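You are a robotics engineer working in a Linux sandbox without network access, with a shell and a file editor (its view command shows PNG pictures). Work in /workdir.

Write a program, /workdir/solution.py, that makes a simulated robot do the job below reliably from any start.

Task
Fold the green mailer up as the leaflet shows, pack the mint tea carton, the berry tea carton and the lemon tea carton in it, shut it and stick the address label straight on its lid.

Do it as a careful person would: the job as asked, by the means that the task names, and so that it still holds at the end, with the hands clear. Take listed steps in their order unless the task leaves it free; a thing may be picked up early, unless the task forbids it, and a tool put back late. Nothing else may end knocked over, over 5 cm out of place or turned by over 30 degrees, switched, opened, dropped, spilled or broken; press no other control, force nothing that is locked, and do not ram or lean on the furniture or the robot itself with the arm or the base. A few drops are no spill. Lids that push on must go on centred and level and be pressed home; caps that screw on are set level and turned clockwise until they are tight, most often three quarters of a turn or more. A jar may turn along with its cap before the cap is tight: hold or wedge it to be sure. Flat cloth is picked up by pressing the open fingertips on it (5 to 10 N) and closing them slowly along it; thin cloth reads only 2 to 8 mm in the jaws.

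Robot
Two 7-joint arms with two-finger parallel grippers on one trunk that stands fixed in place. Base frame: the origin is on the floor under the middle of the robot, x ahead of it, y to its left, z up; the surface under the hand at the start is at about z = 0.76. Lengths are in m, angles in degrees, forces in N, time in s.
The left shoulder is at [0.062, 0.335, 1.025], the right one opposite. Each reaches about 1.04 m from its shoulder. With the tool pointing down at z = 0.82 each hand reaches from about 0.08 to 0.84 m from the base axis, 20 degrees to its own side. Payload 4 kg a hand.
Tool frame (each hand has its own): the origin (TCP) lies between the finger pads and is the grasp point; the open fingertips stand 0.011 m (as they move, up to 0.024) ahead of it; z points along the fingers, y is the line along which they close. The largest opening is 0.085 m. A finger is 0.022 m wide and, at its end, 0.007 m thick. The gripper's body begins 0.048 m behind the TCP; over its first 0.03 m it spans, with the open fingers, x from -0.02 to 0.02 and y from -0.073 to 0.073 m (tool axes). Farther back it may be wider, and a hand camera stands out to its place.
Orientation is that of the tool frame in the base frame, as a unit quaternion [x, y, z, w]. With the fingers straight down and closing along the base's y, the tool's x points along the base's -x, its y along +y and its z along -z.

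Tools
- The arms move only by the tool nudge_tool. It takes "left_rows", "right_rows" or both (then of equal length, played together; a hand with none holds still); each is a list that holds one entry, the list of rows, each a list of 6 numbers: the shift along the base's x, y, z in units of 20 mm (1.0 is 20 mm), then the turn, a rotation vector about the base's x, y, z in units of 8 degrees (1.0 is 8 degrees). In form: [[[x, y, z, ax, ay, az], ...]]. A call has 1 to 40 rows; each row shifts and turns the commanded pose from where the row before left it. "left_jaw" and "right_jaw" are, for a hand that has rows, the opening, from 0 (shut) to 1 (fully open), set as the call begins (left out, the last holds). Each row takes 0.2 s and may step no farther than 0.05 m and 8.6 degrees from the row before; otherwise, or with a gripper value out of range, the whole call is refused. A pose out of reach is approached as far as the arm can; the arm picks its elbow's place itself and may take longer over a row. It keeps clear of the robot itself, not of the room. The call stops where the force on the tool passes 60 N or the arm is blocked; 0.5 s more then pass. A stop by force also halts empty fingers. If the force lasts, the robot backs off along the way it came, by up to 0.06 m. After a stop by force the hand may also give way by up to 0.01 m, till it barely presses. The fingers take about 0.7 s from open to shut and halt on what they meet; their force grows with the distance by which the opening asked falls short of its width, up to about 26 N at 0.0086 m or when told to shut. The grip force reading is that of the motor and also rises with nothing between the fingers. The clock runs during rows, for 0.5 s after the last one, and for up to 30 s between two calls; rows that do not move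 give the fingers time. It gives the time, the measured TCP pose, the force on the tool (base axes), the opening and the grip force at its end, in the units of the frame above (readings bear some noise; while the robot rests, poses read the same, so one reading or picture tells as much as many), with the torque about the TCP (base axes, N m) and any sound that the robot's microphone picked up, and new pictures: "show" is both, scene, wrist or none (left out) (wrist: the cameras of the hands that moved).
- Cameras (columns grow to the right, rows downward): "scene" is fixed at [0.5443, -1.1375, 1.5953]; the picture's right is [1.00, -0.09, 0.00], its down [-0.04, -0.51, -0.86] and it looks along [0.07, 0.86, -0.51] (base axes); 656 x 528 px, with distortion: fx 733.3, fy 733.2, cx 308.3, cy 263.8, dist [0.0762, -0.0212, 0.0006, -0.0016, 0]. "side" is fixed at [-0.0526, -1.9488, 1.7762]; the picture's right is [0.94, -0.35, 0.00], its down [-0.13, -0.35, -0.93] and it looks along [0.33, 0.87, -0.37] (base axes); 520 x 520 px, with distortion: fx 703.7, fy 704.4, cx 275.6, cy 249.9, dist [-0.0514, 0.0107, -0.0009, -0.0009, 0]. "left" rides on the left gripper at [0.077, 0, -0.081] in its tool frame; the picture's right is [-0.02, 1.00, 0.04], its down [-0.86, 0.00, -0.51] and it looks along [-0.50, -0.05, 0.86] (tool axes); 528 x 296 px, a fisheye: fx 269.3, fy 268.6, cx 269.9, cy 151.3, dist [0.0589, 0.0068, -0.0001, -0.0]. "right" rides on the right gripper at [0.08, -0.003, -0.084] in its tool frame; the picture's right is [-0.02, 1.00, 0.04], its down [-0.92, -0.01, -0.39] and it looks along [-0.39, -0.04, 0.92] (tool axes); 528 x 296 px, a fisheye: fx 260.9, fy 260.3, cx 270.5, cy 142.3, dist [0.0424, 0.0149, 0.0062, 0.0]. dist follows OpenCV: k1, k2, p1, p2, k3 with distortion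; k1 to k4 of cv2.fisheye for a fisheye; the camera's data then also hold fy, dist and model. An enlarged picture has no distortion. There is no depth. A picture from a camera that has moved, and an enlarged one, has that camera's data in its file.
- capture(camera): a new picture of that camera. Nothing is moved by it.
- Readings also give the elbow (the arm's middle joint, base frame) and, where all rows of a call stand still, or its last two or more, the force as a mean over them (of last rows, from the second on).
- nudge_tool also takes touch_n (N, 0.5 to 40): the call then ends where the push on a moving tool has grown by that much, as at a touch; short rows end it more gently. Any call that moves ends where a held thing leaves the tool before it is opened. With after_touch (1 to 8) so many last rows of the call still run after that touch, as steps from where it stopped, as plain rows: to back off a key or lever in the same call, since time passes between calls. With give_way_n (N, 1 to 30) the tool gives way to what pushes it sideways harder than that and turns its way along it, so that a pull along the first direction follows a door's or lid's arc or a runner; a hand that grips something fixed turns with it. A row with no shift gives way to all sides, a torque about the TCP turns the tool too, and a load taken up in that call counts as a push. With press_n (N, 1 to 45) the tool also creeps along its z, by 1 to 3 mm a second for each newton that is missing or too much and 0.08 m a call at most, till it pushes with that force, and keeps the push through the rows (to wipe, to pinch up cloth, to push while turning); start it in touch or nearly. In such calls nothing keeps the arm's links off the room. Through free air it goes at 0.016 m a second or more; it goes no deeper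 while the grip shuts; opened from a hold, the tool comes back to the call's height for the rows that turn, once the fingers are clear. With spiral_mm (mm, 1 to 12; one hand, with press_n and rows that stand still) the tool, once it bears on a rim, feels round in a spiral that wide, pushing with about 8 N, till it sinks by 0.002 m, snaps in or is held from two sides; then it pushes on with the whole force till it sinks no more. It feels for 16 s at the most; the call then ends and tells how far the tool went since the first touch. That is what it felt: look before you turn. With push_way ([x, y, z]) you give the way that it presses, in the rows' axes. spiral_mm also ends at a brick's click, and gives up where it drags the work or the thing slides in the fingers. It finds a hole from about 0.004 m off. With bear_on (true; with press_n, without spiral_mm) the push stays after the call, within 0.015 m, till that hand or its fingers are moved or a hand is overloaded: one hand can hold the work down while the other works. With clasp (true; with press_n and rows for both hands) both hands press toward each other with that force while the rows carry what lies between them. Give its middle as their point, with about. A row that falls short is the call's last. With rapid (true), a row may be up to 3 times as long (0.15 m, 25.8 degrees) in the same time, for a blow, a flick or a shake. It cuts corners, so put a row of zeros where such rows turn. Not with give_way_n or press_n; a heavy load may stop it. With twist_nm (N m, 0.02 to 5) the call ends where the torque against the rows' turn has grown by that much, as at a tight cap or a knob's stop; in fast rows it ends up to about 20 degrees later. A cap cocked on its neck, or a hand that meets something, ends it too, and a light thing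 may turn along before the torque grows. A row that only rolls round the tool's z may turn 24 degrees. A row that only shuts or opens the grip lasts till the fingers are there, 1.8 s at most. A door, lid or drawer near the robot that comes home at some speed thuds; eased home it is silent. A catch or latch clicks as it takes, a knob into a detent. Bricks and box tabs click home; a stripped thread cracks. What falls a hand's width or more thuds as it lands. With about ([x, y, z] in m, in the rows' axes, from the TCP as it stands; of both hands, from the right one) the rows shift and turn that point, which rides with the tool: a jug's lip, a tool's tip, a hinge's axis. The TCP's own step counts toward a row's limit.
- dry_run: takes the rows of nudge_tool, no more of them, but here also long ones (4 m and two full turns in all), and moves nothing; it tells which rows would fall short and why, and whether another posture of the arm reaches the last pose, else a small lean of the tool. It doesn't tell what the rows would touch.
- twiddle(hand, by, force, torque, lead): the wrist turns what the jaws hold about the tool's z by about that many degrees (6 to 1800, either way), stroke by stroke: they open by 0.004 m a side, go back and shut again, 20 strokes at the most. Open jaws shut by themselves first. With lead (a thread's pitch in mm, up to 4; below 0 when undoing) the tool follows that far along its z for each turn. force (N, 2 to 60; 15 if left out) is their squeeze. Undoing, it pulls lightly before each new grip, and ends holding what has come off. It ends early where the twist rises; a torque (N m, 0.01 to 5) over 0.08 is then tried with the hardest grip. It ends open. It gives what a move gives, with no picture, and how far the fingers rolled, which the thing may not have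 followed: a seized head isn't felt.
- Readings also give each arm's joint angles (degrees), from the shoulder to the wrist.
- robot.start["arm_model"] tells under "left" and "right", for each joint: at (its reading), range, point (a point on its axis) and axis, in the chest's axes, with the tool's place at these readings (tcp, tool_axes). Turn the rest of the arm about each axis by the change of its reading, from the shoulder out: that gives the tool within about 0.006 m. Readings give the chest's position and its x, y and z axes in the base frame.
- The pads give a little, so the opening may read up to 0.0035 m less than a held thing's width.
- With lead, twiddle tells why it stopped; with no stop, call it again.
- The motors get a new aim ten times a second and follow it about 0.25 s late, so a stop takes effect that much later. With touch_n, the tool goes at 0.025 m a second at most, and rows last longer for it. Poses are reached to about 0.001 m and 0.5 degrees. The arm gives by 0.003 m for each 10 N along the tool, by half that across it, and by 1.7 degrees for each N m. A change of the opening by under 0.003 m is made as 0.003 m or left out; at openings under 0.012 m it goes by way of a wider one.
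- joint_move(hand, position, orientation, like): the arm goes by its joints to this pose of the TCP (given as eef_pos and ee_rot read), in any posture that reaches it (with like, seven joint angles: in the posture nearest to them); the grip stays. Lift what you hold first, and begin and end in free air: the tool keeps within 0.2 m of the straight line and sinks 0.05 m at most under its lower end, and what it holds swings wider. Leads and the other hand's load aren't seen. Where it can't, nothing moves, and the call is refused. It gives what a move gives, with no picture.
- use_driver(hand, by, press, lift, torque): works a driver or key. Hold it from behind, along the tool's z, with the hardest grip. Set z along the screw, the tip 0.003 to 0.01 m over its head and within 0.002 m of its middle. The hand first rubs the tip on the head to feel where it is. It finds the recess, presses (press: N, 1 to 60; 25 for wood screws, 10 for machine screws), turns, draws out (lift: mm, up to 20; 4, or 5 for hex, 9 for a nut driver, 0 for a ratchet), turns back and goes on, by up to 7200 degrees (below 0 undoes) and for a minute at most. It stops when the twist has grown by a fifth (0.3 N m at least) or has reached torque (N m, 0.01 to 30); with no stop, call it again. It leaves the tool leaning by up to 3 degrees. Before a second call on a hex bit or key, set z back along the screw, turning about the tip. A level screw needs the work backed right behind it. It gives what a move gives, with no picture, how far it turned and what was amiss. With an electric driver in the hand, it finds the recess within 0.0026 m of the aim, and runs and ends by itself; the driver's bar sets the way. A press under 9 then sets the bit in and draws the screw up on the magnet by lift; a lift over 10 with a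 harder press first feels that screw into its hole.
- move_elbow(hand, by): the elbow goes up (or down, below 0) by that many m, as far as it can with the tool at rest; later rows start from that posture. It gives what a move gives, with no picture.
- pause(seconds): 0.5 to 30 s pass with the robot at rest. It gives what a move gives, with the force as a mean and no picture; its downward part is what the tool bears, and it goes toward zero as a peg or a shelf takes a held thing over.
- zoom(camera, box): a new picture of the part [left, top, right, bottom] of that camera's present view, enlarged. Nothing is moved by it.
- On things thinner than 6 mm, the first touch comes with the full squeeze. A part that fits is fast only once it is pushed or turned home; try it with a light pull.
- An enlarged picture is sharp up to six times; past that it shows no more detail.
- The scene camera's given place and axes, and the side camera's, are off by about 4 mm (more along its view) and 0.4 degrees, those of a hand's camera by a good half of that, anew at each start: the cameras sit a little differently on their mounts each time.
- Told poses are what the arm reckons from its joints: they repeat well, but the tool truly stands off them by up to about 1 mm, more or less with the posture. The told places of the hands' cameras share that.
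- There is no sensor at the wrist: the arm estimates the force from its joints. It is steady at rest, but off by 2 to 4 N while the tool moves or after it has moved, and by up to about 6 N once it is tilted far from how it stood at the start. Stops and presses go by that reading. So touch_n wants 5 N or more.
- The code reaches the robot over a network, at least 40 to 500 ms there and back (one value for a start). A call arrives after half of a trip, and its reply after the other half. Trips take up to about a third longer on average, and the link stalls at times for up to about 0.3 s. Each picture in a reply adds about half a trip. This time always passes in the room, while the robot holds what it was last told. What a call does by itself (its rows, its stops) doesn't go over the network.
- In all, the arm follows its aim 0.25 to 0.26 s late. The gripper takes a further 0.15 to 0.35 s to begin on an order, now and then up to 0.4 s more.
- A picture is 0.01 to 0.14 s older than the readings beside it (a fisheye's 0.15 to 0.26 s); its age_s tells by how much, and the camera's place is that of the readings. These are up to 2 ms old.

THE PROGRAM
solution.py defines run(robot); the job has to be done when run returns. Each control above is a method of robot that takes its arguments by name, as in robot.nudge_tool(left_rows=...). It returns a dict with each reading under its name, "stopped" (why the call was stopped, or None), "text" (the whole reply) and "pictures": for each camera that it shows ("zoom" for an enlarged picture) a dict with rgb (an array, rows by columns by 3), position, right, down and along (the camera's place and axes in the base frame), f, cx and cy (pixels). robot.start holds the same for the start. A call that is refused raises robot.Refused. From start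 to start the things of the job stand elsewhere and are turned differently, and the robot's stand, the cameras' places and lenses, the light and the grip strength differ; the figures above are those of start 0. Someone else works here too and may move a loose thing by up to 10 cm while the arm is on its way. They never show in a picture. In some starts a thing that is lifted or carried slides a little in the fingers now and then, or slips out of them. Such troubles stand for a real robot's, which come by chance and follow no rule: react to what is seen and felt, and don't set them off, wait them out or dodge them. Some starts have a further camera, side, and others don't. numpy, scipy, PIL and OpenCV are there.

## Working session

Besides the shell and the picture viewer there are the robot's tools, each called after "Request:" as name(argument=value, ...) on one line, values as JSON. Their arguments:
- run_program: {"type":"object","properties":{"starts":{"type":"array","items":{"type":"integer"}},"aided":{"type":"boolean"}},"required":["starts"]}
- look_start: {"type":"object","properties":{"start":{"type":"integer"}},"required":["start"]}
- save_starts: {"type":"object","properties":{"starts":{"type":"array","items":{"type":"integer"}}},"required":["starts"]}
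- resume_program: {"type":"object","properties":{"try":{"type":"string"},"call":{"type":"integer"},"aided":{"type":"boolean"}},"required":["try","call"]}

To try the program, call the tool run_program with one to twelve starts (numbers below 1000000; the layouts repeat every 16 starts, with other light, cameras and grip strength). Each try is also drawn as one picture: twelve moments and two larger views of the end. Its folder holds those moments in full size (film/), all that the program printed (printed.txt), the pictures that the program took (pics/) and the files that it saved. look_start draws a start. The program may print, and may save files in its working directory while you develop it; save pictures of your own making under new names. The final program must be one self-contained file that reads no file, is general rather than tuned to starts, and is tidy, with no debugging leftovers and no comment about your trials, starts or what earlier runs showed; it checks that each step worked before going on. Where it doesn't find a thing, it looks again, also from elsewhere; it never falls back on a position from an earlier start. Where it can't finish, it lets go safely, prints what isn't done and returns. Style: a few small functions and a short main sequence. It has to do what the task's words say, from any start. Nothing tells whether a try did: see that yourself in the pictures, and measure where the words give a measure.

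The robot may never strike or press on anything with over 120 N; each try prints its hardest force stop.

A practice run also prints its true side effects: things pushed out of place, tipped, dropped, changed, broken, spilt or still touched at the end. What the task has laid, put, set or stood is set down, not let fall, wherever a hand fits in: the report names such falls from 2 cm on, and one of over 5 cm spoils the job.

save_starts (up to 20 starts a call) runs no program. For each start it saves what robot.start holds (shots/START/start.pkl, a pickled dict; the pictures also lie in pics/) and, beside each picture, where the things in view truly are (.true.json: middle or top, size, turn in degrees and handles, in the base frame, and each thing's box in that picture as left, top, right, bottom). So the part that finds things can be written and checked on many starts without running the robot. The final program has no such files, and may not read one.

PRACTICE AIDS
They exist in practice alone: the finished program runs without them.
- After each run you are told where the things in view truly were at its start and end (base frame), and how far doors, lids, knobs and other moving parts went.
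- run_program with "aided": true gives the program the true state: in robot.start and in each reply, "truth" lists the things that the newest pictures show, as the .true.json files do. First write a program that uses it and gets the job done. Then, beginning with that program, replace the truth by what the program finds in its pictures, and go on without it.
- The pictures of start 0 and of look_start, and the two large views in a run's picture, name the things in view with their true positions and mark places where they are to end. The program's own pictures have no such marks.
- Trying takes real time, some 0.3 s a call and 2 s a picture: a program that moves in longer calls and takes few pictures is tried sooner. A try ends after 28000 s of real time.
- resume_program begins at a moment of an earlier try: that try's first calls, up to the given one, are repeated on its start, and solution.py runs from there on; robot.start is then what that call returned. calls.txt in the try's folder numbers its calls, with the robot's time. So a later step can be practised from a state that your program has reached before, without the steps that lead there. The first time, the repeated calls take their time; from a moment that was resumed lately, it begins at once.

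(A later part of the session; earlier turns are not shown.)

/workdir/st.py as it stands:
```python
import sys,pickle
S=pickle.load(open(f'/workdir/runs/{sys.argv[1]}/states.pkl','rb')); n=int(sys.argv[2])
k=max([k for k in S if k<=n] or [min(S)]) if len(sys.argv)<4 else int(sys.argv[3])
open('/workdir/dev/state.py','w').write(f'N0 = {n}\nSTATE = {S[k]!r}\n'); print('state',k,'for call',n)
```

```bash
cd /workdir && wc -l src/*.py && cat mk.sh && cat dev/dbg.py && cat dev/x1.py && cat dev/state.py
```

```text
   74 src/10_geom.py
  146 src/20_arms.py
   45 src/30_model.py
  242 src/40_vision.py
  211 src/45_common.py
  310 src/50_fold.py
  165 src/60_pack.py
   24 src/70_main.py
 1217 total
#!/bin/bash
# mk.sh EXP [TRY CALL [STATEKEY]]
cd /workdir
if [ -n "$2" ]; then python3 st.py $2 $3 $4; else echo "STATE = None" > dev/state.py; fi
cat src/*.py dev/dbg.py dev/state.py dev/$1.py > solution.py; python3 -m py_compile solution.py
import pickle, time, sys
from PIL import Image
np.set_printoptions(precision=1, suppress=True, linewidth=200)
LOG, JLOG = open('log.txt', 'w'), open('joints.txt', 'w')
SHORT = {'front wall': 'F', 'back wall': 'B', 'lid': 'lid', 'tuck flap': 'tuck'}
for _s in ('left', 'right'):
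    for _a, _b in (('front ear', 'fe'), ('back ear', 'be'), ('outer wall', 'o'), ('wall top', 't'), ('inner wall', 'i'), ('lid wing', 'w')):
        SHORT[_s + ' ' + _a] = _s[0].upper() + _b
N0 = 0
class Spy:
    def __init__(s, robot):
        s.r = robot; s.start = robot.start; s.Refused = robot.Refused; s.n = N0; s.last = robot.start; s.hand = 'right'; s.all = {}
        s.truth = {t['name']: t for t in robot.start.get('truth', [])}; s.cams = dict(robot.start.get('pictures') or {})
    def __getattr__(s, name):
        def call(**kw):
            if 'box' in globals(): remember()
            r = getattr(s.r, name)(**kw); s.n += 1
            if 'truth' in r: s.truth = {t['name']: t for t in r['truth']}
            if name in ('nudge_tool', 'pause'): s.all = {}
            s.all.update(s.truth); EVER.update(s.truth)
            if 'clock' in r:
                s.last = r
                if 'left_joint angles' in r: print(s.n, name, f"{r['clock']:.0f}", *[np.round(np.r_[r[h + '_joint angles'], np.multiply(r[h + '_eef_pos'], 1000), r[h + '_contact_force']]).astype(int).tolist() for h in ('left', 'right')], file=JLOG, flush=True)
            for h in ('left', 'right'):
                if h + '_rows' in kw: s.hand = h
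            if name not in ('zoom', 'capture'):
                extra = [l[:150] for l in r['text'].split('\n') if not l.startswith(('left_', 'right_', 'left j', 'right j', 'chest', 'clock')) and 'as much as was asked' not in l]
                if extra: log('   !', s.n, name, extra)
            return r
        return call
def log(*a): print(*a, file=LOG, flush=True)
def parts(d):
    DONE = {'l': box.angles.get(('inner', LEFT)) and arms.clicks >= 4 or N0 > 200, 'r': box.angles.get(('inner', RIGHT)) and arms.clicks >= 2 or N0 > 200}
    return ' '.join(f"{SHORT.get(k[13:], k)}={t['now']:.0f}" for k, t in sorted(d.items()) if 'now' in t and abs(t['now']) > (7 if k.endswith('ear') else 2.5) and not (k.endswith('ear') and 85 < t['now'] < 95) and not (DONE.get(k[13]) and k.endswith(('r wall', 'top'))))
def boxerr():
    m = spy.truth.get('green mailer')
    if not m or getattr(box, 'pose', None) is None: return ''
    p = apply(np.linalg.inv(box.pose), np.multiply(m['centre'], 1000))
    return f"box({p[0]:.0f},{p[1]:.0f},{p[2]:.0f},{(m['yaw'] - np.degrees(np.arctan2(box.pose[1, 0], box.pose[0, 0])) + 180) % 360 - 180:.0f},t{m['tilt']})"
JR = np.array([[-175, 175], [-126, 126], [-175, 175], [2, 145], [-175, 175], [-117, 117], [-175, 175]])
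def joints():
    out = ''
    for h in ('left', 'right'):
        q = np.array(spy.last[h + '_joint angles']); m = np.minimum(q - JR[:, 0], JR[:, 1] - q)
        out += ''.join(f' {h[0]}j{i + 1}={q[i]:.0f}' for i in np.where(m < 10)[0])
    return out
def note(*a):
    remember()
    h = spy.hand; r = spy.last
    R = box.pose[:3, :3] if getattr(box, 'pose', None) is not None else np.eye(3)
    k = LEFT if h == 'left' else RIGHT
    e = R.T @ (arms.pose(k) - arms.aim[k])[:3, 3]
    f = lambda v: '(' + ','.join(f'{x:.0f}' for x in v) + ')'
    log(f"#{spy.n}", *[f'{x:.1f}' if isinstance(x, float) else x for x in a], h[0], 'F' + f(R.T @ r[h + '_contact_force']), 'e' + f(e), f"w{r[h + '_gripper_width'] * 1000:.1f}", boxerr(), parts(spy.truth), joints())
def keep(name, p):
    Image.fromarray(p['rgb']).save(name + '.png'); pickle.dump((p, {k: v for k, v in spy.last.items() if k != 'pictures'}, spy.truth), open(name + '.pkl', 'wb'))
def snap(name, size=380, at=(0, 20, 80), cam='scene', world=None):
    pic = spy.cams.get(cam) or spy.capture(camera=cam)['pictures'][cam]
    spy.cams[cam] = pic
    P = (apply(box.pose, at) if world is None else np.asarray(world)) / 1000; d = P - pic['position']; z = d @ pic['along']
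    c = np.array([pic['cx'] + pic['f'] * (d @ pic['right']) / z, pic['cy'] + pic['f'] * (d @ pic['down']) / z]); h = size / 2000 * pic['f'] / z
    H, W = pic['rgb'].shape[:2]; hw = h * W / H
    r = spy.zoom(camera=cam, box=[int(max(0, c[0] - hw)), int(max(0, c[1] - h)), int(min(W, c[0] + hw)), int(min(H, c[1] + h))])
    im = r['pictures']['zoom']['rgb'].copy(); cv2.putText(im, f'{spy.n} {name}', (5, 25), 0, 0.9, (255, 0, 0), 2)
    Image.fromarray(im).save(f's{spy.n:03d}_{name}.png')
    allparts()
def allparts(cams=None):
    d = {}; cams = cams or ('scene', 'left' if spy.hand == 'right' else 'right', spy.hand)
    for c in cams:
        spy.capture(camera=c); d.update(spy.truth)
    ALL.update(d); log('      all:', parts(d))
ALL = {}
class Box: pose = None
def true_pose():
    m = spy.truth['green mailer']
    ax = [t['axis'] for k, t in spy.truth.items() if k.endswith('right outer wall')]
    return shift(m['centre'][0] * 1000, m['centre'][1] * 1000, m['foot_top_z'][0] * 1000) @ turn(Z, m['yaw'])
def setup(robot):
    global spy, arms, box
    spy = Spy(robot); arms = Arms(spy); box = Mailer()

def run(robot):
    import traceback
    setup(robot)
    if STATE: restore(STATE)
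    try: main()
    except Exception:
        log(traceback.format_exc().strip().split('\n')[-1], [f.name + str(f.lineno) for f in traceback.extract_tb(sys.exc_info()[2])]); snap('fail')
    try: result()
    except Exception as e: log('no result', e)
    pickle.dump(SEEN, open('seen.pkl', 'wb')); pickle.dump(STATES, open('states.pkl', 'wb'))
def hush():
    try: spy.r.zoom(camera='scene', box=[0, 0, 40, 32])
    except Exception: pass


class Abort(Exception): pass
SEEN = []; STATES = {}
def remember():
    STATES[spy.n] = (place_of(box.pose).tolist(), {k: float(v) for k, v in box.angles.items()}, {h: (c.error.tolist(), c.gains.tolist()) for h, c in arms.cameras.items()}, {h: bool(v) for h, v in arms.holding.items()}, {h: (o, np.array(w).tolist()) for h, (o, w) in arms.exits.items()}, None if box.home is None else [float(v) for v in box.home], arms.clicks)
def restore(st):
    box.pose, box.angles = placed(*st[0]), st[1]; arms.holding = st[3]; arms.exits = st[4]; box.home = st[5]; arms.clicks = st[6]; box.clearance = lambda pose: 50
    for h, (e, g) in st[2].items(): arms.cameras[h].error, arms.cameras[h].gains = np.array(e), np.float32(g)
def short(k): return {'front': 'F', 'back': 'B'}.get(k, k) if isinstance(k, str) else 'LxR'[k[1] + 1] + k[0][0]
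def seen(name, views, faces, q, pose, more=''):
    t = spy.all.get('green mailer' if name == 'mailer' else name); e = ''
    if t:
        T = placed(t['centre'][0] * 1000, t['centre'][1] * 1000, t['foot_top_z'][name != 'mailer'] * 1000, t['yaw']); e = place_of(np.linalg.inv(T) @ pose); e[3] = wrap(e[3], 0, 180)
        e = f"err {e} tilt {t['tilt']}" + ('' if name == 'mailer' else f" size {t['size'][0] * 1000:.0f}x{t['size'][1] * 1000:.0f}")
    if isinstance(more, dict): more = ' '.join(f'{short(k)}={v:.0f}' for k, v in more.items()) + ' | ' + parts(spy.all)
    log(f'#{spy.n} [{len(SEEN)}] see {name[:7]} q={q:.2f}', place_of(pose if name == 'mailer' else np.linalg.inv(box.pose) @ pose), e, more)
    SEEN.append((name, [(v.picture, v.camera.error, v.camera.gains) for v in views], faces, pose, dict(spy.all), dict(box.angles)))

EVER = {}
def rel(name):
    m, t = EVER.get('green mailer'), EVER.get(name)
    if not t: return ''
    T = lambda t, k: placed(t['centre'][0] * 1000, t['centre'][1] * 1000, t['foot_top_z'][k] * 1000, t['yaw'])
    return f"{name[:5]} {place_of(np.linalg.inv(T(m, 0) if m else box.pose) @ T(t, 1)).round()} t{t['tilt']}"
def result():
    if EVER: log('RESULT', *[rel(n) for n in ('mint tea carton', 'berry tea carton', 'lemon tea carton', 'address label')], parts(EVER))
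    hush()
def main():
    import builtins
    global print
    print = lambda *a, **k: builtins.print(*a, **k) if k else log('RESULT', *a)
    real_run(spy)
STATE = None
```

```bash
cd /workdir && cat src/10_geom.py src/20_arms.py
```

```text
import contextlib
import re

import cv2
import numpy as np
from scipy.spatial.transform import Rotation

LEFT, RIGHT = -1, 1
NAME = {LEFT: "left", RIGHT: "right"}
X, Y, Z = np.eye(3)
TIP, WRIST = 24.0, (0, 0, -309)


def sin(degrees):
    return np.sin(np.radians(degrees))


def cos(degrees):
    return np.cos(np.radians(degrees))


def bearing(vector):
    return np.degrees(np.arctan2(vector[1], vector[0]))


def wrap(degrees, near=0, period=360):
    return (degrees - near + period / 2) % period - period / 2 + near


def unit(vector):
    return np.asarray(vector, float) / np.linalg.norm(vector)


def shift(*offset):
    pose = np.eye(4)
    pose[:3, 3] = np.ravel(offset)
    return pose


def turn(axis, degrees, about=(0, 0, 0)):
    pose = np.eye(4)
    pose[:3, :3] = Rotation.from_rotvec(unit(axis) * np.radians(degrees)).as_matrix()
    return shift(about) @ pose @ shift(np.negative(about))


def apply(pose, points):
    return np.asarray(points, float) @ pose[:3, :3].T + pose[:3, 3]


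def apart(pose, other):
    return np.linalg.norm((pose - other)[:3, 3])


def tool(place, along=-Z, camera=-Y, point=(0, 0, TIP)):
    """The tool pose with its fingers `along`, its camera toward `camera` and its `point` at `place`."""
    z = unit(along)
    x = unit(camera - z * np.dot(camera, z))
    pose = np.eye(4)
    pose[:3, :3] = np.column_stack([x, np.cross(z, x), z])
    return shift(place) @ pose @ shift(np.negative(point))


def fingertip(opening):
    """How far the fingertips stand ahead of the TCP."""
    return np.interp(opening, [0, 30, 51, 70, 85], [24, 23.5, 21, 16, 11])


def leaning(toward, degrees):
    """The direction of the fingers of a hand that leans `toward` a level direction."""
    return -unit(toward) * sin(degrees) - Z * cos(degrees)


def steps(first, last, size):
    return np.linspace(first, last, int(np.ceil(abs(last - first) / size)) + 1)


class Unfinished(Exception):
    """A step did not work."""


class Slipped(Unfinished):
    """A held thing has left the fingers."""


DOWN = Rotation.from_matrix(tool((0, 0, 0), camera=X)[:3, :3])


def lean_and_heading(pose, near):
    """Splits a tool's turn into its lean and the heading of its camera, taken within half a turn of `near`."""
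    axis = np.cross(-Z, pose[:3, 2])
    lean = axis / (np.linalg.norm(axis) + 1e-9) * np.arccos(np.clip(-pose[2, 2], -1, 1))
    heading = bearing(Rotation.from_rotvec(-lean).apply(pose[:3, 0]))
    return np.r_[lean, np.radians(wrap(heading, near))]


def row(first, last):
    spin = Rotation.from_matrix(last[:3, :3] @ first[:3, :3].T).as_rotvec(degrees=True)
    return np.r_[(last[:3, 3] - first[:3, 3]) / 20, spin / 8]


def advance(pose, step):
    moved = shift(step[:3] * 20) @ pose
    moved[:3, :3] = Rotation.from_rotvec(step[3:] * 8, degrees=True).as_matrix() @ pose[:3, :3]
    return moved


def shoulder(hand):
    return np.array([62, -335 * hand, 1025])


def wrist_reach(hand, pose):
    return np.linalg.norm(apply(pose, WRIST) - shoulder(hand))


def within_reach(hand, pose):
    """Leans a pose toward the shoulder as far as the arm's length demands."""
    inward = shoulder(hand) - pose[:3, 3]
    poses = (turn(np.cross(Z, inward), angle, pose[:3, 3]) @ pose for angle in range(45))
    return next((pose for pose in poses if wrist_reach(hand, pose) < 715), pose)


class Arms:
    """Both arms, moved along lists of tool poses, and their cameras."""

    def __init__(self, robot):
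        self.robot, self.reading, self.clicks = robot, robot.start, 0
        self.aim = {hand: self.pose(hand) for hand in NAME}
        self.holding, self.exits = {hand: False for hand in NAME}, {}
        self.cameras = {hand: Camera() for hand in NAME}

    def read(self, reply):
        self.reading = reply
        self.clicks += "".join(re.findall("heard:.*", reply["text"])).count("click")

    def pose(self, hand):
        pose = shift(np.multiply(self.reading[NAME[hand] + "_eef_pos"], 1000))
        pose[:3, :3] = Rotation.from_quat(self.reading[NAME[hand] + "_ee_rot"]).as_matrix()
        return pose

    def force(self, hand):
        return np.array(self.reading[NAME[hand] + "_contact_force"])

    def opening(self, hand):
        return self.reading[NAME[hand] + "_gripper_width"] * 1000

    def track(self, paths, stride):
        """Splits the paths into steps that are short enough for one row each."""
        track = [self.aim]
        for goals in zip(*paths.values()):
            start = track[-1]
            legs = {hand: row(start[hand], goal) for hand, goal in zip(paths, goals)}
            count = int(max(max(np.linalg.norm(leg[:3]) * 20 / stride, np.linalg.norm(leg[3:])) for leg in legs.values()) - 1e-6) + 1
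            track += [{hand: advance(start[hand], leg * (n + 1) / count) for hand, leg in legs.items()} for n in range(count)]
        return track[1:]

    def move_both(self, paths, stride=30, jaw=None, loaded=False, **options):
        """Follows the paths together and tells whether a touch ended the motion.

        The rows start from the measured pose, or from the last aim where the hand is `loaded` on purpose."""
        if not loaded:
            self.aim.update({hand: self.pose(hand) for hand in paths})
        if jaw is not None:
            options.update({NAME[hand] + "_jaw": float(min(jaw / 85, 1)) for hand in paths})
            self.holding.update(dict.fromkeys(paths, False))
        track = self.track(paths, stride)
        while track:
            legs = list(zip([self.aim] + track, track[:40]))
            rows = {NAME[hand] + "_rows": [[row(a[hand], b[hand]).tolist() for a, b in legs]] for hand in paths}
            self.read(self.robot.nudge_tool(**rows, **options))
            stop = self.reading["stopped"]
            self.aim.update({hand: self.pose(hand) for hand in paths} if stop or "press_n" in options else legs[-1][1])
            if stop and "left the tool" in stop:
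                if any(self.holding[hand] for hand in paths):
                    self.holding.update(dict.fromkeys(paths, False))
                    raise Unfinished("something slipped out of the fingers")
            elif stop and "touch_n" in options:
                return True
            elif stop or "out of reach" in self.reading["text"] and any(apart(self.aim[hand], self.pose(hand)) > 30 for hand in paths):
                raise Unfinished("a hand could not get where it had to")
            done = int(re.search(r"in row (\d+)", self.reading["text"])[1]) if stop else 40
            track = self.track({hand: [poses[hand] for poses in track[done:]] for hand in paths}, stride)
        return False

    def move(self, hand, path, **options):
        return self.move_both({hand: path}, **options)

    def route(self, hand, goal, height, count=9):
        """The way to a pose: up to `height`, across while the wrist turns within its range, and down."""
        start = self.pose(hand)
        wound = bearing(start[:3, 3] - shoulder(hand)) + hand * self.reading[NAME[hand] + "_joint angles"][6]
        ends = [np.r_[lean_and_heading(pose, near), pose[:2, 3], max(pose[2, 3], height)] for pose, near in ((start, wound), (goal, 35 * hand))]
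        path = []
        for state in np.linspace(*ends, count):
            path.append(shift(state[4:]))
            path[-1][:3, :3] = (Rotation.from_rotvec(state[:3]) * Rotation.from_rotvec(state[3] * Z) * DOWN).as_matrix()
        return [within_reach(hand, pose) for pose in path] + [goal]

    def travel(self, goals, height, **options):
        self.move_both({hand: self.route(hand, goal, height) for hand, goal in goals.items()}, **options)

    def settle(self, hand):
        """Brings the elbow back up and a little outward, as it drifts whenever the wrist turns."""
        name, pose = NAME[hand], self.pose(hand)
        azimuth = bearing(apply(pose, WRIST) - shoulder(hand))
        like = [hand * azimuth - 16, 25, -30, 85, 0, 75, hand * wrap(bearing(pose[:, 0]) - azimuth) - 12]
        if abs(self.reading[name + "_joint angles"][2] - like[2]) > 12:
            with contextlib.suppress(self.robot.Refused):
                self.read(self.robot.joint_move(hand=name, position=self.reading[name + "_eef_pos"], orientation=self.reading[name + "_ee_rot"], like=like))

    def grip(self, hand, opening):
        self.move(hand, [self.aim[hand]], jaw=opening, loaded=True)
        self.holding[hand] = self.opening(hand) > opening + 0.2 and self.reading[NAME[hand] + "_grasp_force"] > 3
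        return self.opening(hand)

    def wait(self, seconds):
        self.read(self.robot.pause(seconds=seconds))

    def look(self, *hands):
        self.wait(0.5)
        return [View(self.robot.capture(camera=NAME[hand])["pictures"][NAME[hand]], self.cameras[hand]) for hand in hands]
```

```bash
cd /workdir && cat src/30_model.py src/40_vision.py
```

```text
FRONT, BACK, LID, TUCK = (np.array([0, v, 1.5]) for v in (-54, 54, 122, 226.7))
HUB, WORK_X = np.array([0, 40, 0]), 520
LABEL_PLACE = shift(20, 2, 70)
CARTON, LABEL, FEEDER = (71, 40, 0), (50, 70, 0), (120, 105, 60)


def mirrored(half):
    return half + [(-u, v) for u, v in half[::-1]]


def blank():
    """The mailer's panels as they lie flat: name -> (parent, point on the crease, its axis, outline)."""
    panels = {
        "base": (None, None, None, mirrored([(88.2, -54), (88.2, 54)])),
        "front": ("base", FRONT, -X, mirrored([(0, -111.5), (7, -114.5), (10, -121.5), (86.3, -121.5), (86.3, -54)])),
        "back": ("base", BACK, X, mirrored([(86.3, 54), (86.3, 122)])),
        "lid": ("back", LID, X, mirrored([(78, 122), (78, 226.7)])),
        "tuck": ("lid", TUCK, X, mirrored([(72.7, 226.7), (72.7, 268), (69.8, 279), (61.7, 287), (50.7, 290)])),
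    }
    sides = {
        "front ear": ("front", 84.8, [(84.8, -57), (135, -57), (135, -104.5), (110, -118), (84.8, -120)]),
        "back ear": ("back", 84.8, [(84.8, 57), (135, 57), (135, 104.5), (110, 118), (84.8, 120)]),
        "outer": ("base", 88.2, [(88.2, -55.5), (156.3, -55.5), (156.3, 55.5), (88.2, 55.5)]),
        "top": ("outer", 156.3, [(156.3, -52), (163, -52), (163, 52), (156.3, 52)]),
        "inner": ("top", 163, [(163, -51.5), (229, -48.3), (229, 48.3), (163, 51.5)]),
        "wing": ("lid", 76.6, [(76.6, 125), (95, 130), (108, 137), (120, 148), (136, 169), (136, 199.5), (76.6, 221)]),
    }
    for side in NAME:
        for name, (parent, crease, outline) in sides.items():
            parent = parent if parent in panels else (parent, side)
            panels[name, side] = (parent, (side * crease, 0, 1.5), -side * Y, [(side * u, v) for u, v in outline])
    return panels


PANELS = blank()
LOOSE = ["front", "back", "lid", "tuck"] + [(name, side) for name in ("outer", "wing") for side in NAME]


def panel_poses(angles):
    poses = {}
    for name, (parent, crease, axis, _) in PANELS.items():
        poses[name] = poses[parent] @ turn(axis, angles.get(name, 0), crease) if parent else np.eye(4)
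    return poses


def channels(rgb):
    return np.moveaxis(rgb, -1, 0)


def green(rgb):
    r, g, b = channels(rgb)
    return (g > 1.12 * r + 2) & (g > 1.02 * b)


def dark(rgb):
    light = rgb.max(axis=2)
    return light < 0.42 * np.percentile(light, 75)


def black(rgb):
    light = rgb.max(axis=2)
    return (light < 0.55 * np.percentile(light, 75)) & (rgb.min(axis=2) > 0.68 * light)


def white(rgb):
    least = cv2.morphologyEx(rgb.min(axis=2), cv2.MORPH_CLOSE, np.ones((7, 7)))
    return least > 0.58 * np.percentile(least, 97)


def framed(hue, leeway):
    """The test for a pale panel in a frame of that hue, as on the top of a tea carton."""
    def panels(rgb):
        hues, saturations, _ = channels(cv2.cvtColor(rgb, cv2.COLOR_RGB2HSV))
        frame = (np.abs((hues - hue + 180) % 360 - 180) < leeway) & (saturations > (0.42 if hue < 90 else 0.09))
        least, found = rgb.min(axis=2), []
        for level in np.percentile(least, 99) * np.array([0.25, 0.35, 0.45, 0.55, 0.65, 0.75]):
            for blob in cv2.findContours(np.uint8(least > level), cv2.RETR_LIST, cv2.CHAIN_APPROX_SIMPLE)[0]:
                if 150 < -cv2.contourArea(blob, True) < 20000:
                    hull = cv2.convexHull(blob)
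                    inner = paint([hull], frame.shape)
                    if frame[cv2.dilate(inner, np.ones((7, 7))) > inner].mean() > 0.4:
                        found.append(hull)
        return paint(found, frame.shape) > 0
    return panels


CARTONS = {"mint": framed(170, 52), "berry": framed(302, 65), "lemon": framed(48, 18)}


class Camera:
    """What is learnt about a hand's camera: the error of its given place (mm) and turn (degrees), and its colour cast."""

    def __init__(self):
        self.error, self.gains = np.zeros(6), np.ones(3, np.float32)


class View:
    """One picture of a hand's camera."""

    def __init__(self, picture, camera):
        self.picture, self.camera = picture, camera
        self.raw = cv2.GaussianBlur(picture["rgb"].astype(np.float32), (0, 0), 0.7)
        self.given = shift(np.multiply(picture["position"], 1000))
        self.given[:3, :3] = np.column_stack([picture[axis] for axis in ("right", "down", "along")])

    @property
    def rgb(self):
        return self.raw * self.camera.gains

    @property
    def pose(self):
        error = shift(self.camera.error[:3])
        error[:3, :3] = Rotation.from_rotvec(self.camera.error[3:], degrees=True).as_matrix()
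        return self.given @ error

    def pixels(self, points):
        x, y, z = np.moveaxis(apply(np.linalg.inv(self.pose), points), -1, 0)
        radius = np.hypot(x, y) + 1e-9
        angle = np.minimum(np.arctan2(radius, z), 1.6)
        scale = angle * np.polyval([*self.picture["dist"][::-1], 1], angle ** 2) / radius
        return np.stack([self.picture["f"] * scale * x + self.picture["cx"], self.picture["fy"] * scale * y + self.picture["cy"]], -1)

    def cast(self, points, height):
        """Where the lines of sight through the points meet a level plane."""
        eye = self.pose[:3, 3]
        return eye + (points - eye) * (eye[2] - height) / np.maximum(eye[2] - points[:, 2:], 30)


def sample(image, pixels, outside=np.nan):
    return cv2.remap(image.astype(np.float32), pixels.astype(np.float32), None, cv2.INTER_LINEAR, borderValue=(outside,) * 3)


def level_grid(middle, reach, cell):
    """Points on a level plane; columns run along x and rows along y."""
    line = np.arange(-reach, reach + 1, cell)
    x, y = np.meshgrid(line, line)
    return np.dstack([x, y, 0 * x]) + middle


def paint(outlines, shape):
    image = np.zeros(shape[:2], np.uint8)
    for outline in outlines:
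        cv2.fillPoly(image, [np.round(outline * 16).astype(np.int32)], 1, shift=4)
    return image.astype(np.float32)


def beads(corners, spacing=6):
    """Points along a closed outline."""
    corners = np.asarray(corners, float)
    edges = zip(corners, np.roll(corners, -1, axis=0))
    return np.vstack([np.linspace(a, b, int(np.linalg.norm(b - a) / spacing) + 1, endpoint=False) for a, b in edges])


OUTLINES = {name: beads([(u, v, 1.5) for u, v in panel[3]]) for name, panel in PANELS.items()}


def mailer_faces(pose, angles=None):
    return [apply(pose @ panel, OUTLINES[name]) for name, panel in panel_poses(angles or {}).items()]


def search(views, colour, faces, guess, turns, reach, cell=4):
    """The best rough match of a shape, shifted by up to `reach` and turned by any of `turns` from a guess."""
    middle, best = guess[:3, 3], (-np.inf, guess)
    shadows = {(view, angle): [view.cast(face, middle[2])[:, :2] - middle[:2] for face in faces(guess @ turn(Z, angle))]
               for view in views for angle in turns}
    half = int(min(max(np.abs(face).max() for shadow in shadows.values() for face in shadow), 320) / cell) + 5
    grid = level_grid(middle, half * cell + reach, cell)
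    seen = {view: sample(colour(view.rgb) - 0.35, view.pixels(grid), 0) for view in views}
    for angle in turns:
        shapes = {view: paint([face / cell + half for face in shadows[view, angle]], (2 * half + 1,) * 2) for view in views}
        shapes = {view: 2 * shape - cv2.dilate(shape, np.ones((9, 9))) for view, shape in shapes.items()}
        _, score, _, (column, row) = cv2.minMaxLoc(sum(cv2.matchTemplate(seen[view], shapes[view], cv2.TM_CCORR) for view in views))
        if score > best[0]:
            best = score, shift(column * cell - reach, row * cell - reach, 0) @ guess @ turn(Z, angle)
    return best[1]


def sharpen(view, places, normals):
    """Moves points near an edge to where the colour is halfway between those on its two sides."""
    for _ in range(2 if len(places) else 0):
        colours = sample(view.rgb, places[:, None] + normals[:, None] * np.linspace(-2.5, 2.5, 11)[:, None])
        colours = colours - colours[:, -1:]
        share = (colours * colours[:, :1]).sum(axis=2) / ((colours[:, :1] ** 2).sum(axis=2) + 1e-9)
        places = places + normals * np.nan_to_num(np.clip(share, 0, 1).mean(axis=1) - 0.5)[:, None] * 5.5
    return places


def match_edges(view, colour, faces, reach):
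    """Pairs points on a shape's silhouette with the nearest edges of a colour.

    Returns the points' indices, their normals, the edges' offsets along these and how many points were in plain sight."""
    mask, outlines = colour(view.rgb), [view.pixels(face) for face in faces]
    normals = []
    for outline in outlines:
        along = (np.roll(outline, -1, 0) - np.roll(outline, 1, 0)) * np.sign(cv2.contourArea(outline.astype(np.float32), True))
        normals.append(along[:, ::-1] * [1, -1] / (np.linalg.norm(along, axis=1, keepdims=True) + 1e-9))
    points, normals = np.vstack(outlines), np.vstack(normals)
    across = lambda image, offsets: sample(image, points[:, None] + normals[:, None] * np.reshape(offsets, (-1, 1)))
    ground = ~mask & ~dark(view.rgb) if colour is green else ~mask
    rim = (across(paint(outlines, mask.shape), [2, 4]).sum(axis=1) < 0.3) & (across(mask | ground, [-3, 3, 4]) > 0.5).all(axis=1)
    offsets = np.arange(-reach - 1, reach + 2)
    inside = across(mask, offsets) > 0.5
    beyond = ~inside & (across(ground, offsets + 2) > 0.5)
    edges = inside[:, :-3] & inside[:, 1:-2] & beyond[:, 2:-1] & beyond[:, 3:]
    index = np.flatnonzero(rim & edges.any(axis=1))
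    step = 1 + np.argmin(np.where(edges[index], np.abs(offsets[1:-2] + 0.5), np.inf), axis=1)
    places = points[index] + normals[index] * (offsets[step, None] + 0.5)
    return index, normals[index], (sharpen(view, places, normals[index]) * normals[index]).sum(axis=1), rim.sum()


def refine(views, colour, faces, start, spread, reaches=(14, 8, 4, 3)):
    """Fits the values that `faces` takes to the edges seen; returns them and the share of the silhouette that agrees."""
    values = start = np.array(start, float)

    def gaps(values):
        points = np.vstack(faces(values))
        places = [view.pixels(points[match[0]]) for view, match in zip(views, matches)]
        return np.concatenate([(place * match[1]).sum(axis=1) - match[2] for place, match in zip(places, matches)])

    for reach in reaches:
        matches = [match_edges(view, colour, faces(values), reach) for view in views]
        now = gaps(values)
        slopes = np.column_stack([(gaps(values + nudge) - now) / 0.01 for nudge in np.diag(spread) * 0.01])
        change = np.zeros(len(values))
        for _ in range(8):
            weighted = slopes.T / (1 + ((now + slopes @ change) * 4 / reach) ** 2)
            change = -np.linalg.solve(weighted @ slopes + 2 * np.eye(len(values)), weighted @ now + 2 * (values - start) / spread)
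        values = values + change * spread
    return values, np.sum(np.abs(gaps(values)) < 2) / max(sum(match[3] for match in matches), 20)


def placed(x, y, z, yaw):
    return shift(x, y, z) @ turn(Z, yaw)


def place_of(pose):
    return np.r_[pose[:3, 3], bearing(pose[:, 0])]


def find_blank(views, cameras):
    """Finds the flat mailer, which also shows how the cameras sit on the hands and how they render colours."""
    def faces(values):
        cameras[LEFT].error, cameras[RIGHT].error = values[4:10], values[10:]
        return mailer_faces(placed(*values[:4]))

    rough = search(views, green, mailer_faces, shift(540, 0, 760), range(0, 360, 6), 300, 6)
    spread = [20, 20, 15, 10] + [2, 2, 3, 0.25, 0.25, 0.25] * 2
    values, agreement = refine(views, green, faces, np.r_[place_of(rough), np.zeros(12)], spread, (14, 8, 5, 3, 3))
    if agreement < 0.7:
        return None
    for camera in cameras.values():
        shade = np.median(np.vstack([view.raw[green(view.raw)] for view in views if view.camera is camera]), axis=0)
        camera.gains = np.float32([0.68, 1, 0.79] * (shade[1] / shade))
    return placed(*values[:4])


def block_faces(pose, length, width, height):
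    """The top and the sides of a block whose top's middle is at the pose."""
    top = np.array([(-1, -1, 0), (1, -1, 0), (1, 1, 0), (-1, 1, 0)]) * (length / 2, width / 2, 0)
    sides = [(a, b, b - height * Z, a - height * Z) for a, b in zip(top, np.roll(top, 1, axis=0)) if height]
    share = np.linspace(0, 1, 12, endpoint=False)[:, None]
    return [apply(pose, np.vstack([a + (b - a) * share for a, b in zip(face, np.roll(face, -1, axis=0))])) for face in [top] + sides]


def find_block(views, colour, size, guess, reach, slack):
    """Finds a level block; `slack` tells how unsure its top's height and its size are. Returns its pose, size and agreement."""
    rough = search(views, colour, lambda pose: block_faces(pose, *size), guess, range(-90, 90, 10), reach, 3)
    faces = lambda values: block_faces(placed(*values[:4]), *values[4:], size[2])
    values, agreement = refine(views, colour, faces, [*place_of(rough), *size[:2]], [10, 10, slack[0], 10, slack[1], slack[1]], (10, 6, 3, 3))
    return placed(*values[:4]), values[4:], agreement


def clearance_map(views, pose):
    """A function that tells how far points lie from the dark things beside the flat mailer."""
    cell, blank = 4, mailer_faces(pose)
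    grid = level_grid(pose[:3, 3], 520, cell)
    cells = lambda points: (points - grid[0, 0])[:, :2] / cell
    free = cv2.dilate(paint(map(cells, blank), grid.shape), np.ones((5, 5))) > 0
    free |= grid[..., 0] < np.vstack(blank)[:, 0].min() + 40
    for view in views:
        light = sample(view.rgb[..., 1], view.pixels(grid))
        free |= light > 0.7 * np.nanpercentile(light, 75)
    free = cv2.morphologyEx(cv2.morphologyEx(np.uint8(free), cv2.MORPH_CLOSE, np.ones((3, 3))), cv2.MORPH_OPEN, np.ones((25, 25)))
    distance = cell * (cv2.distanceTransform(free, cv2.DIST_L2, 5) - cv2.distanceTransform(1 - free, cv2.DIST_L2, 5))
    return lambda points: sample(distance, cells(points)[None], 0).min()
```

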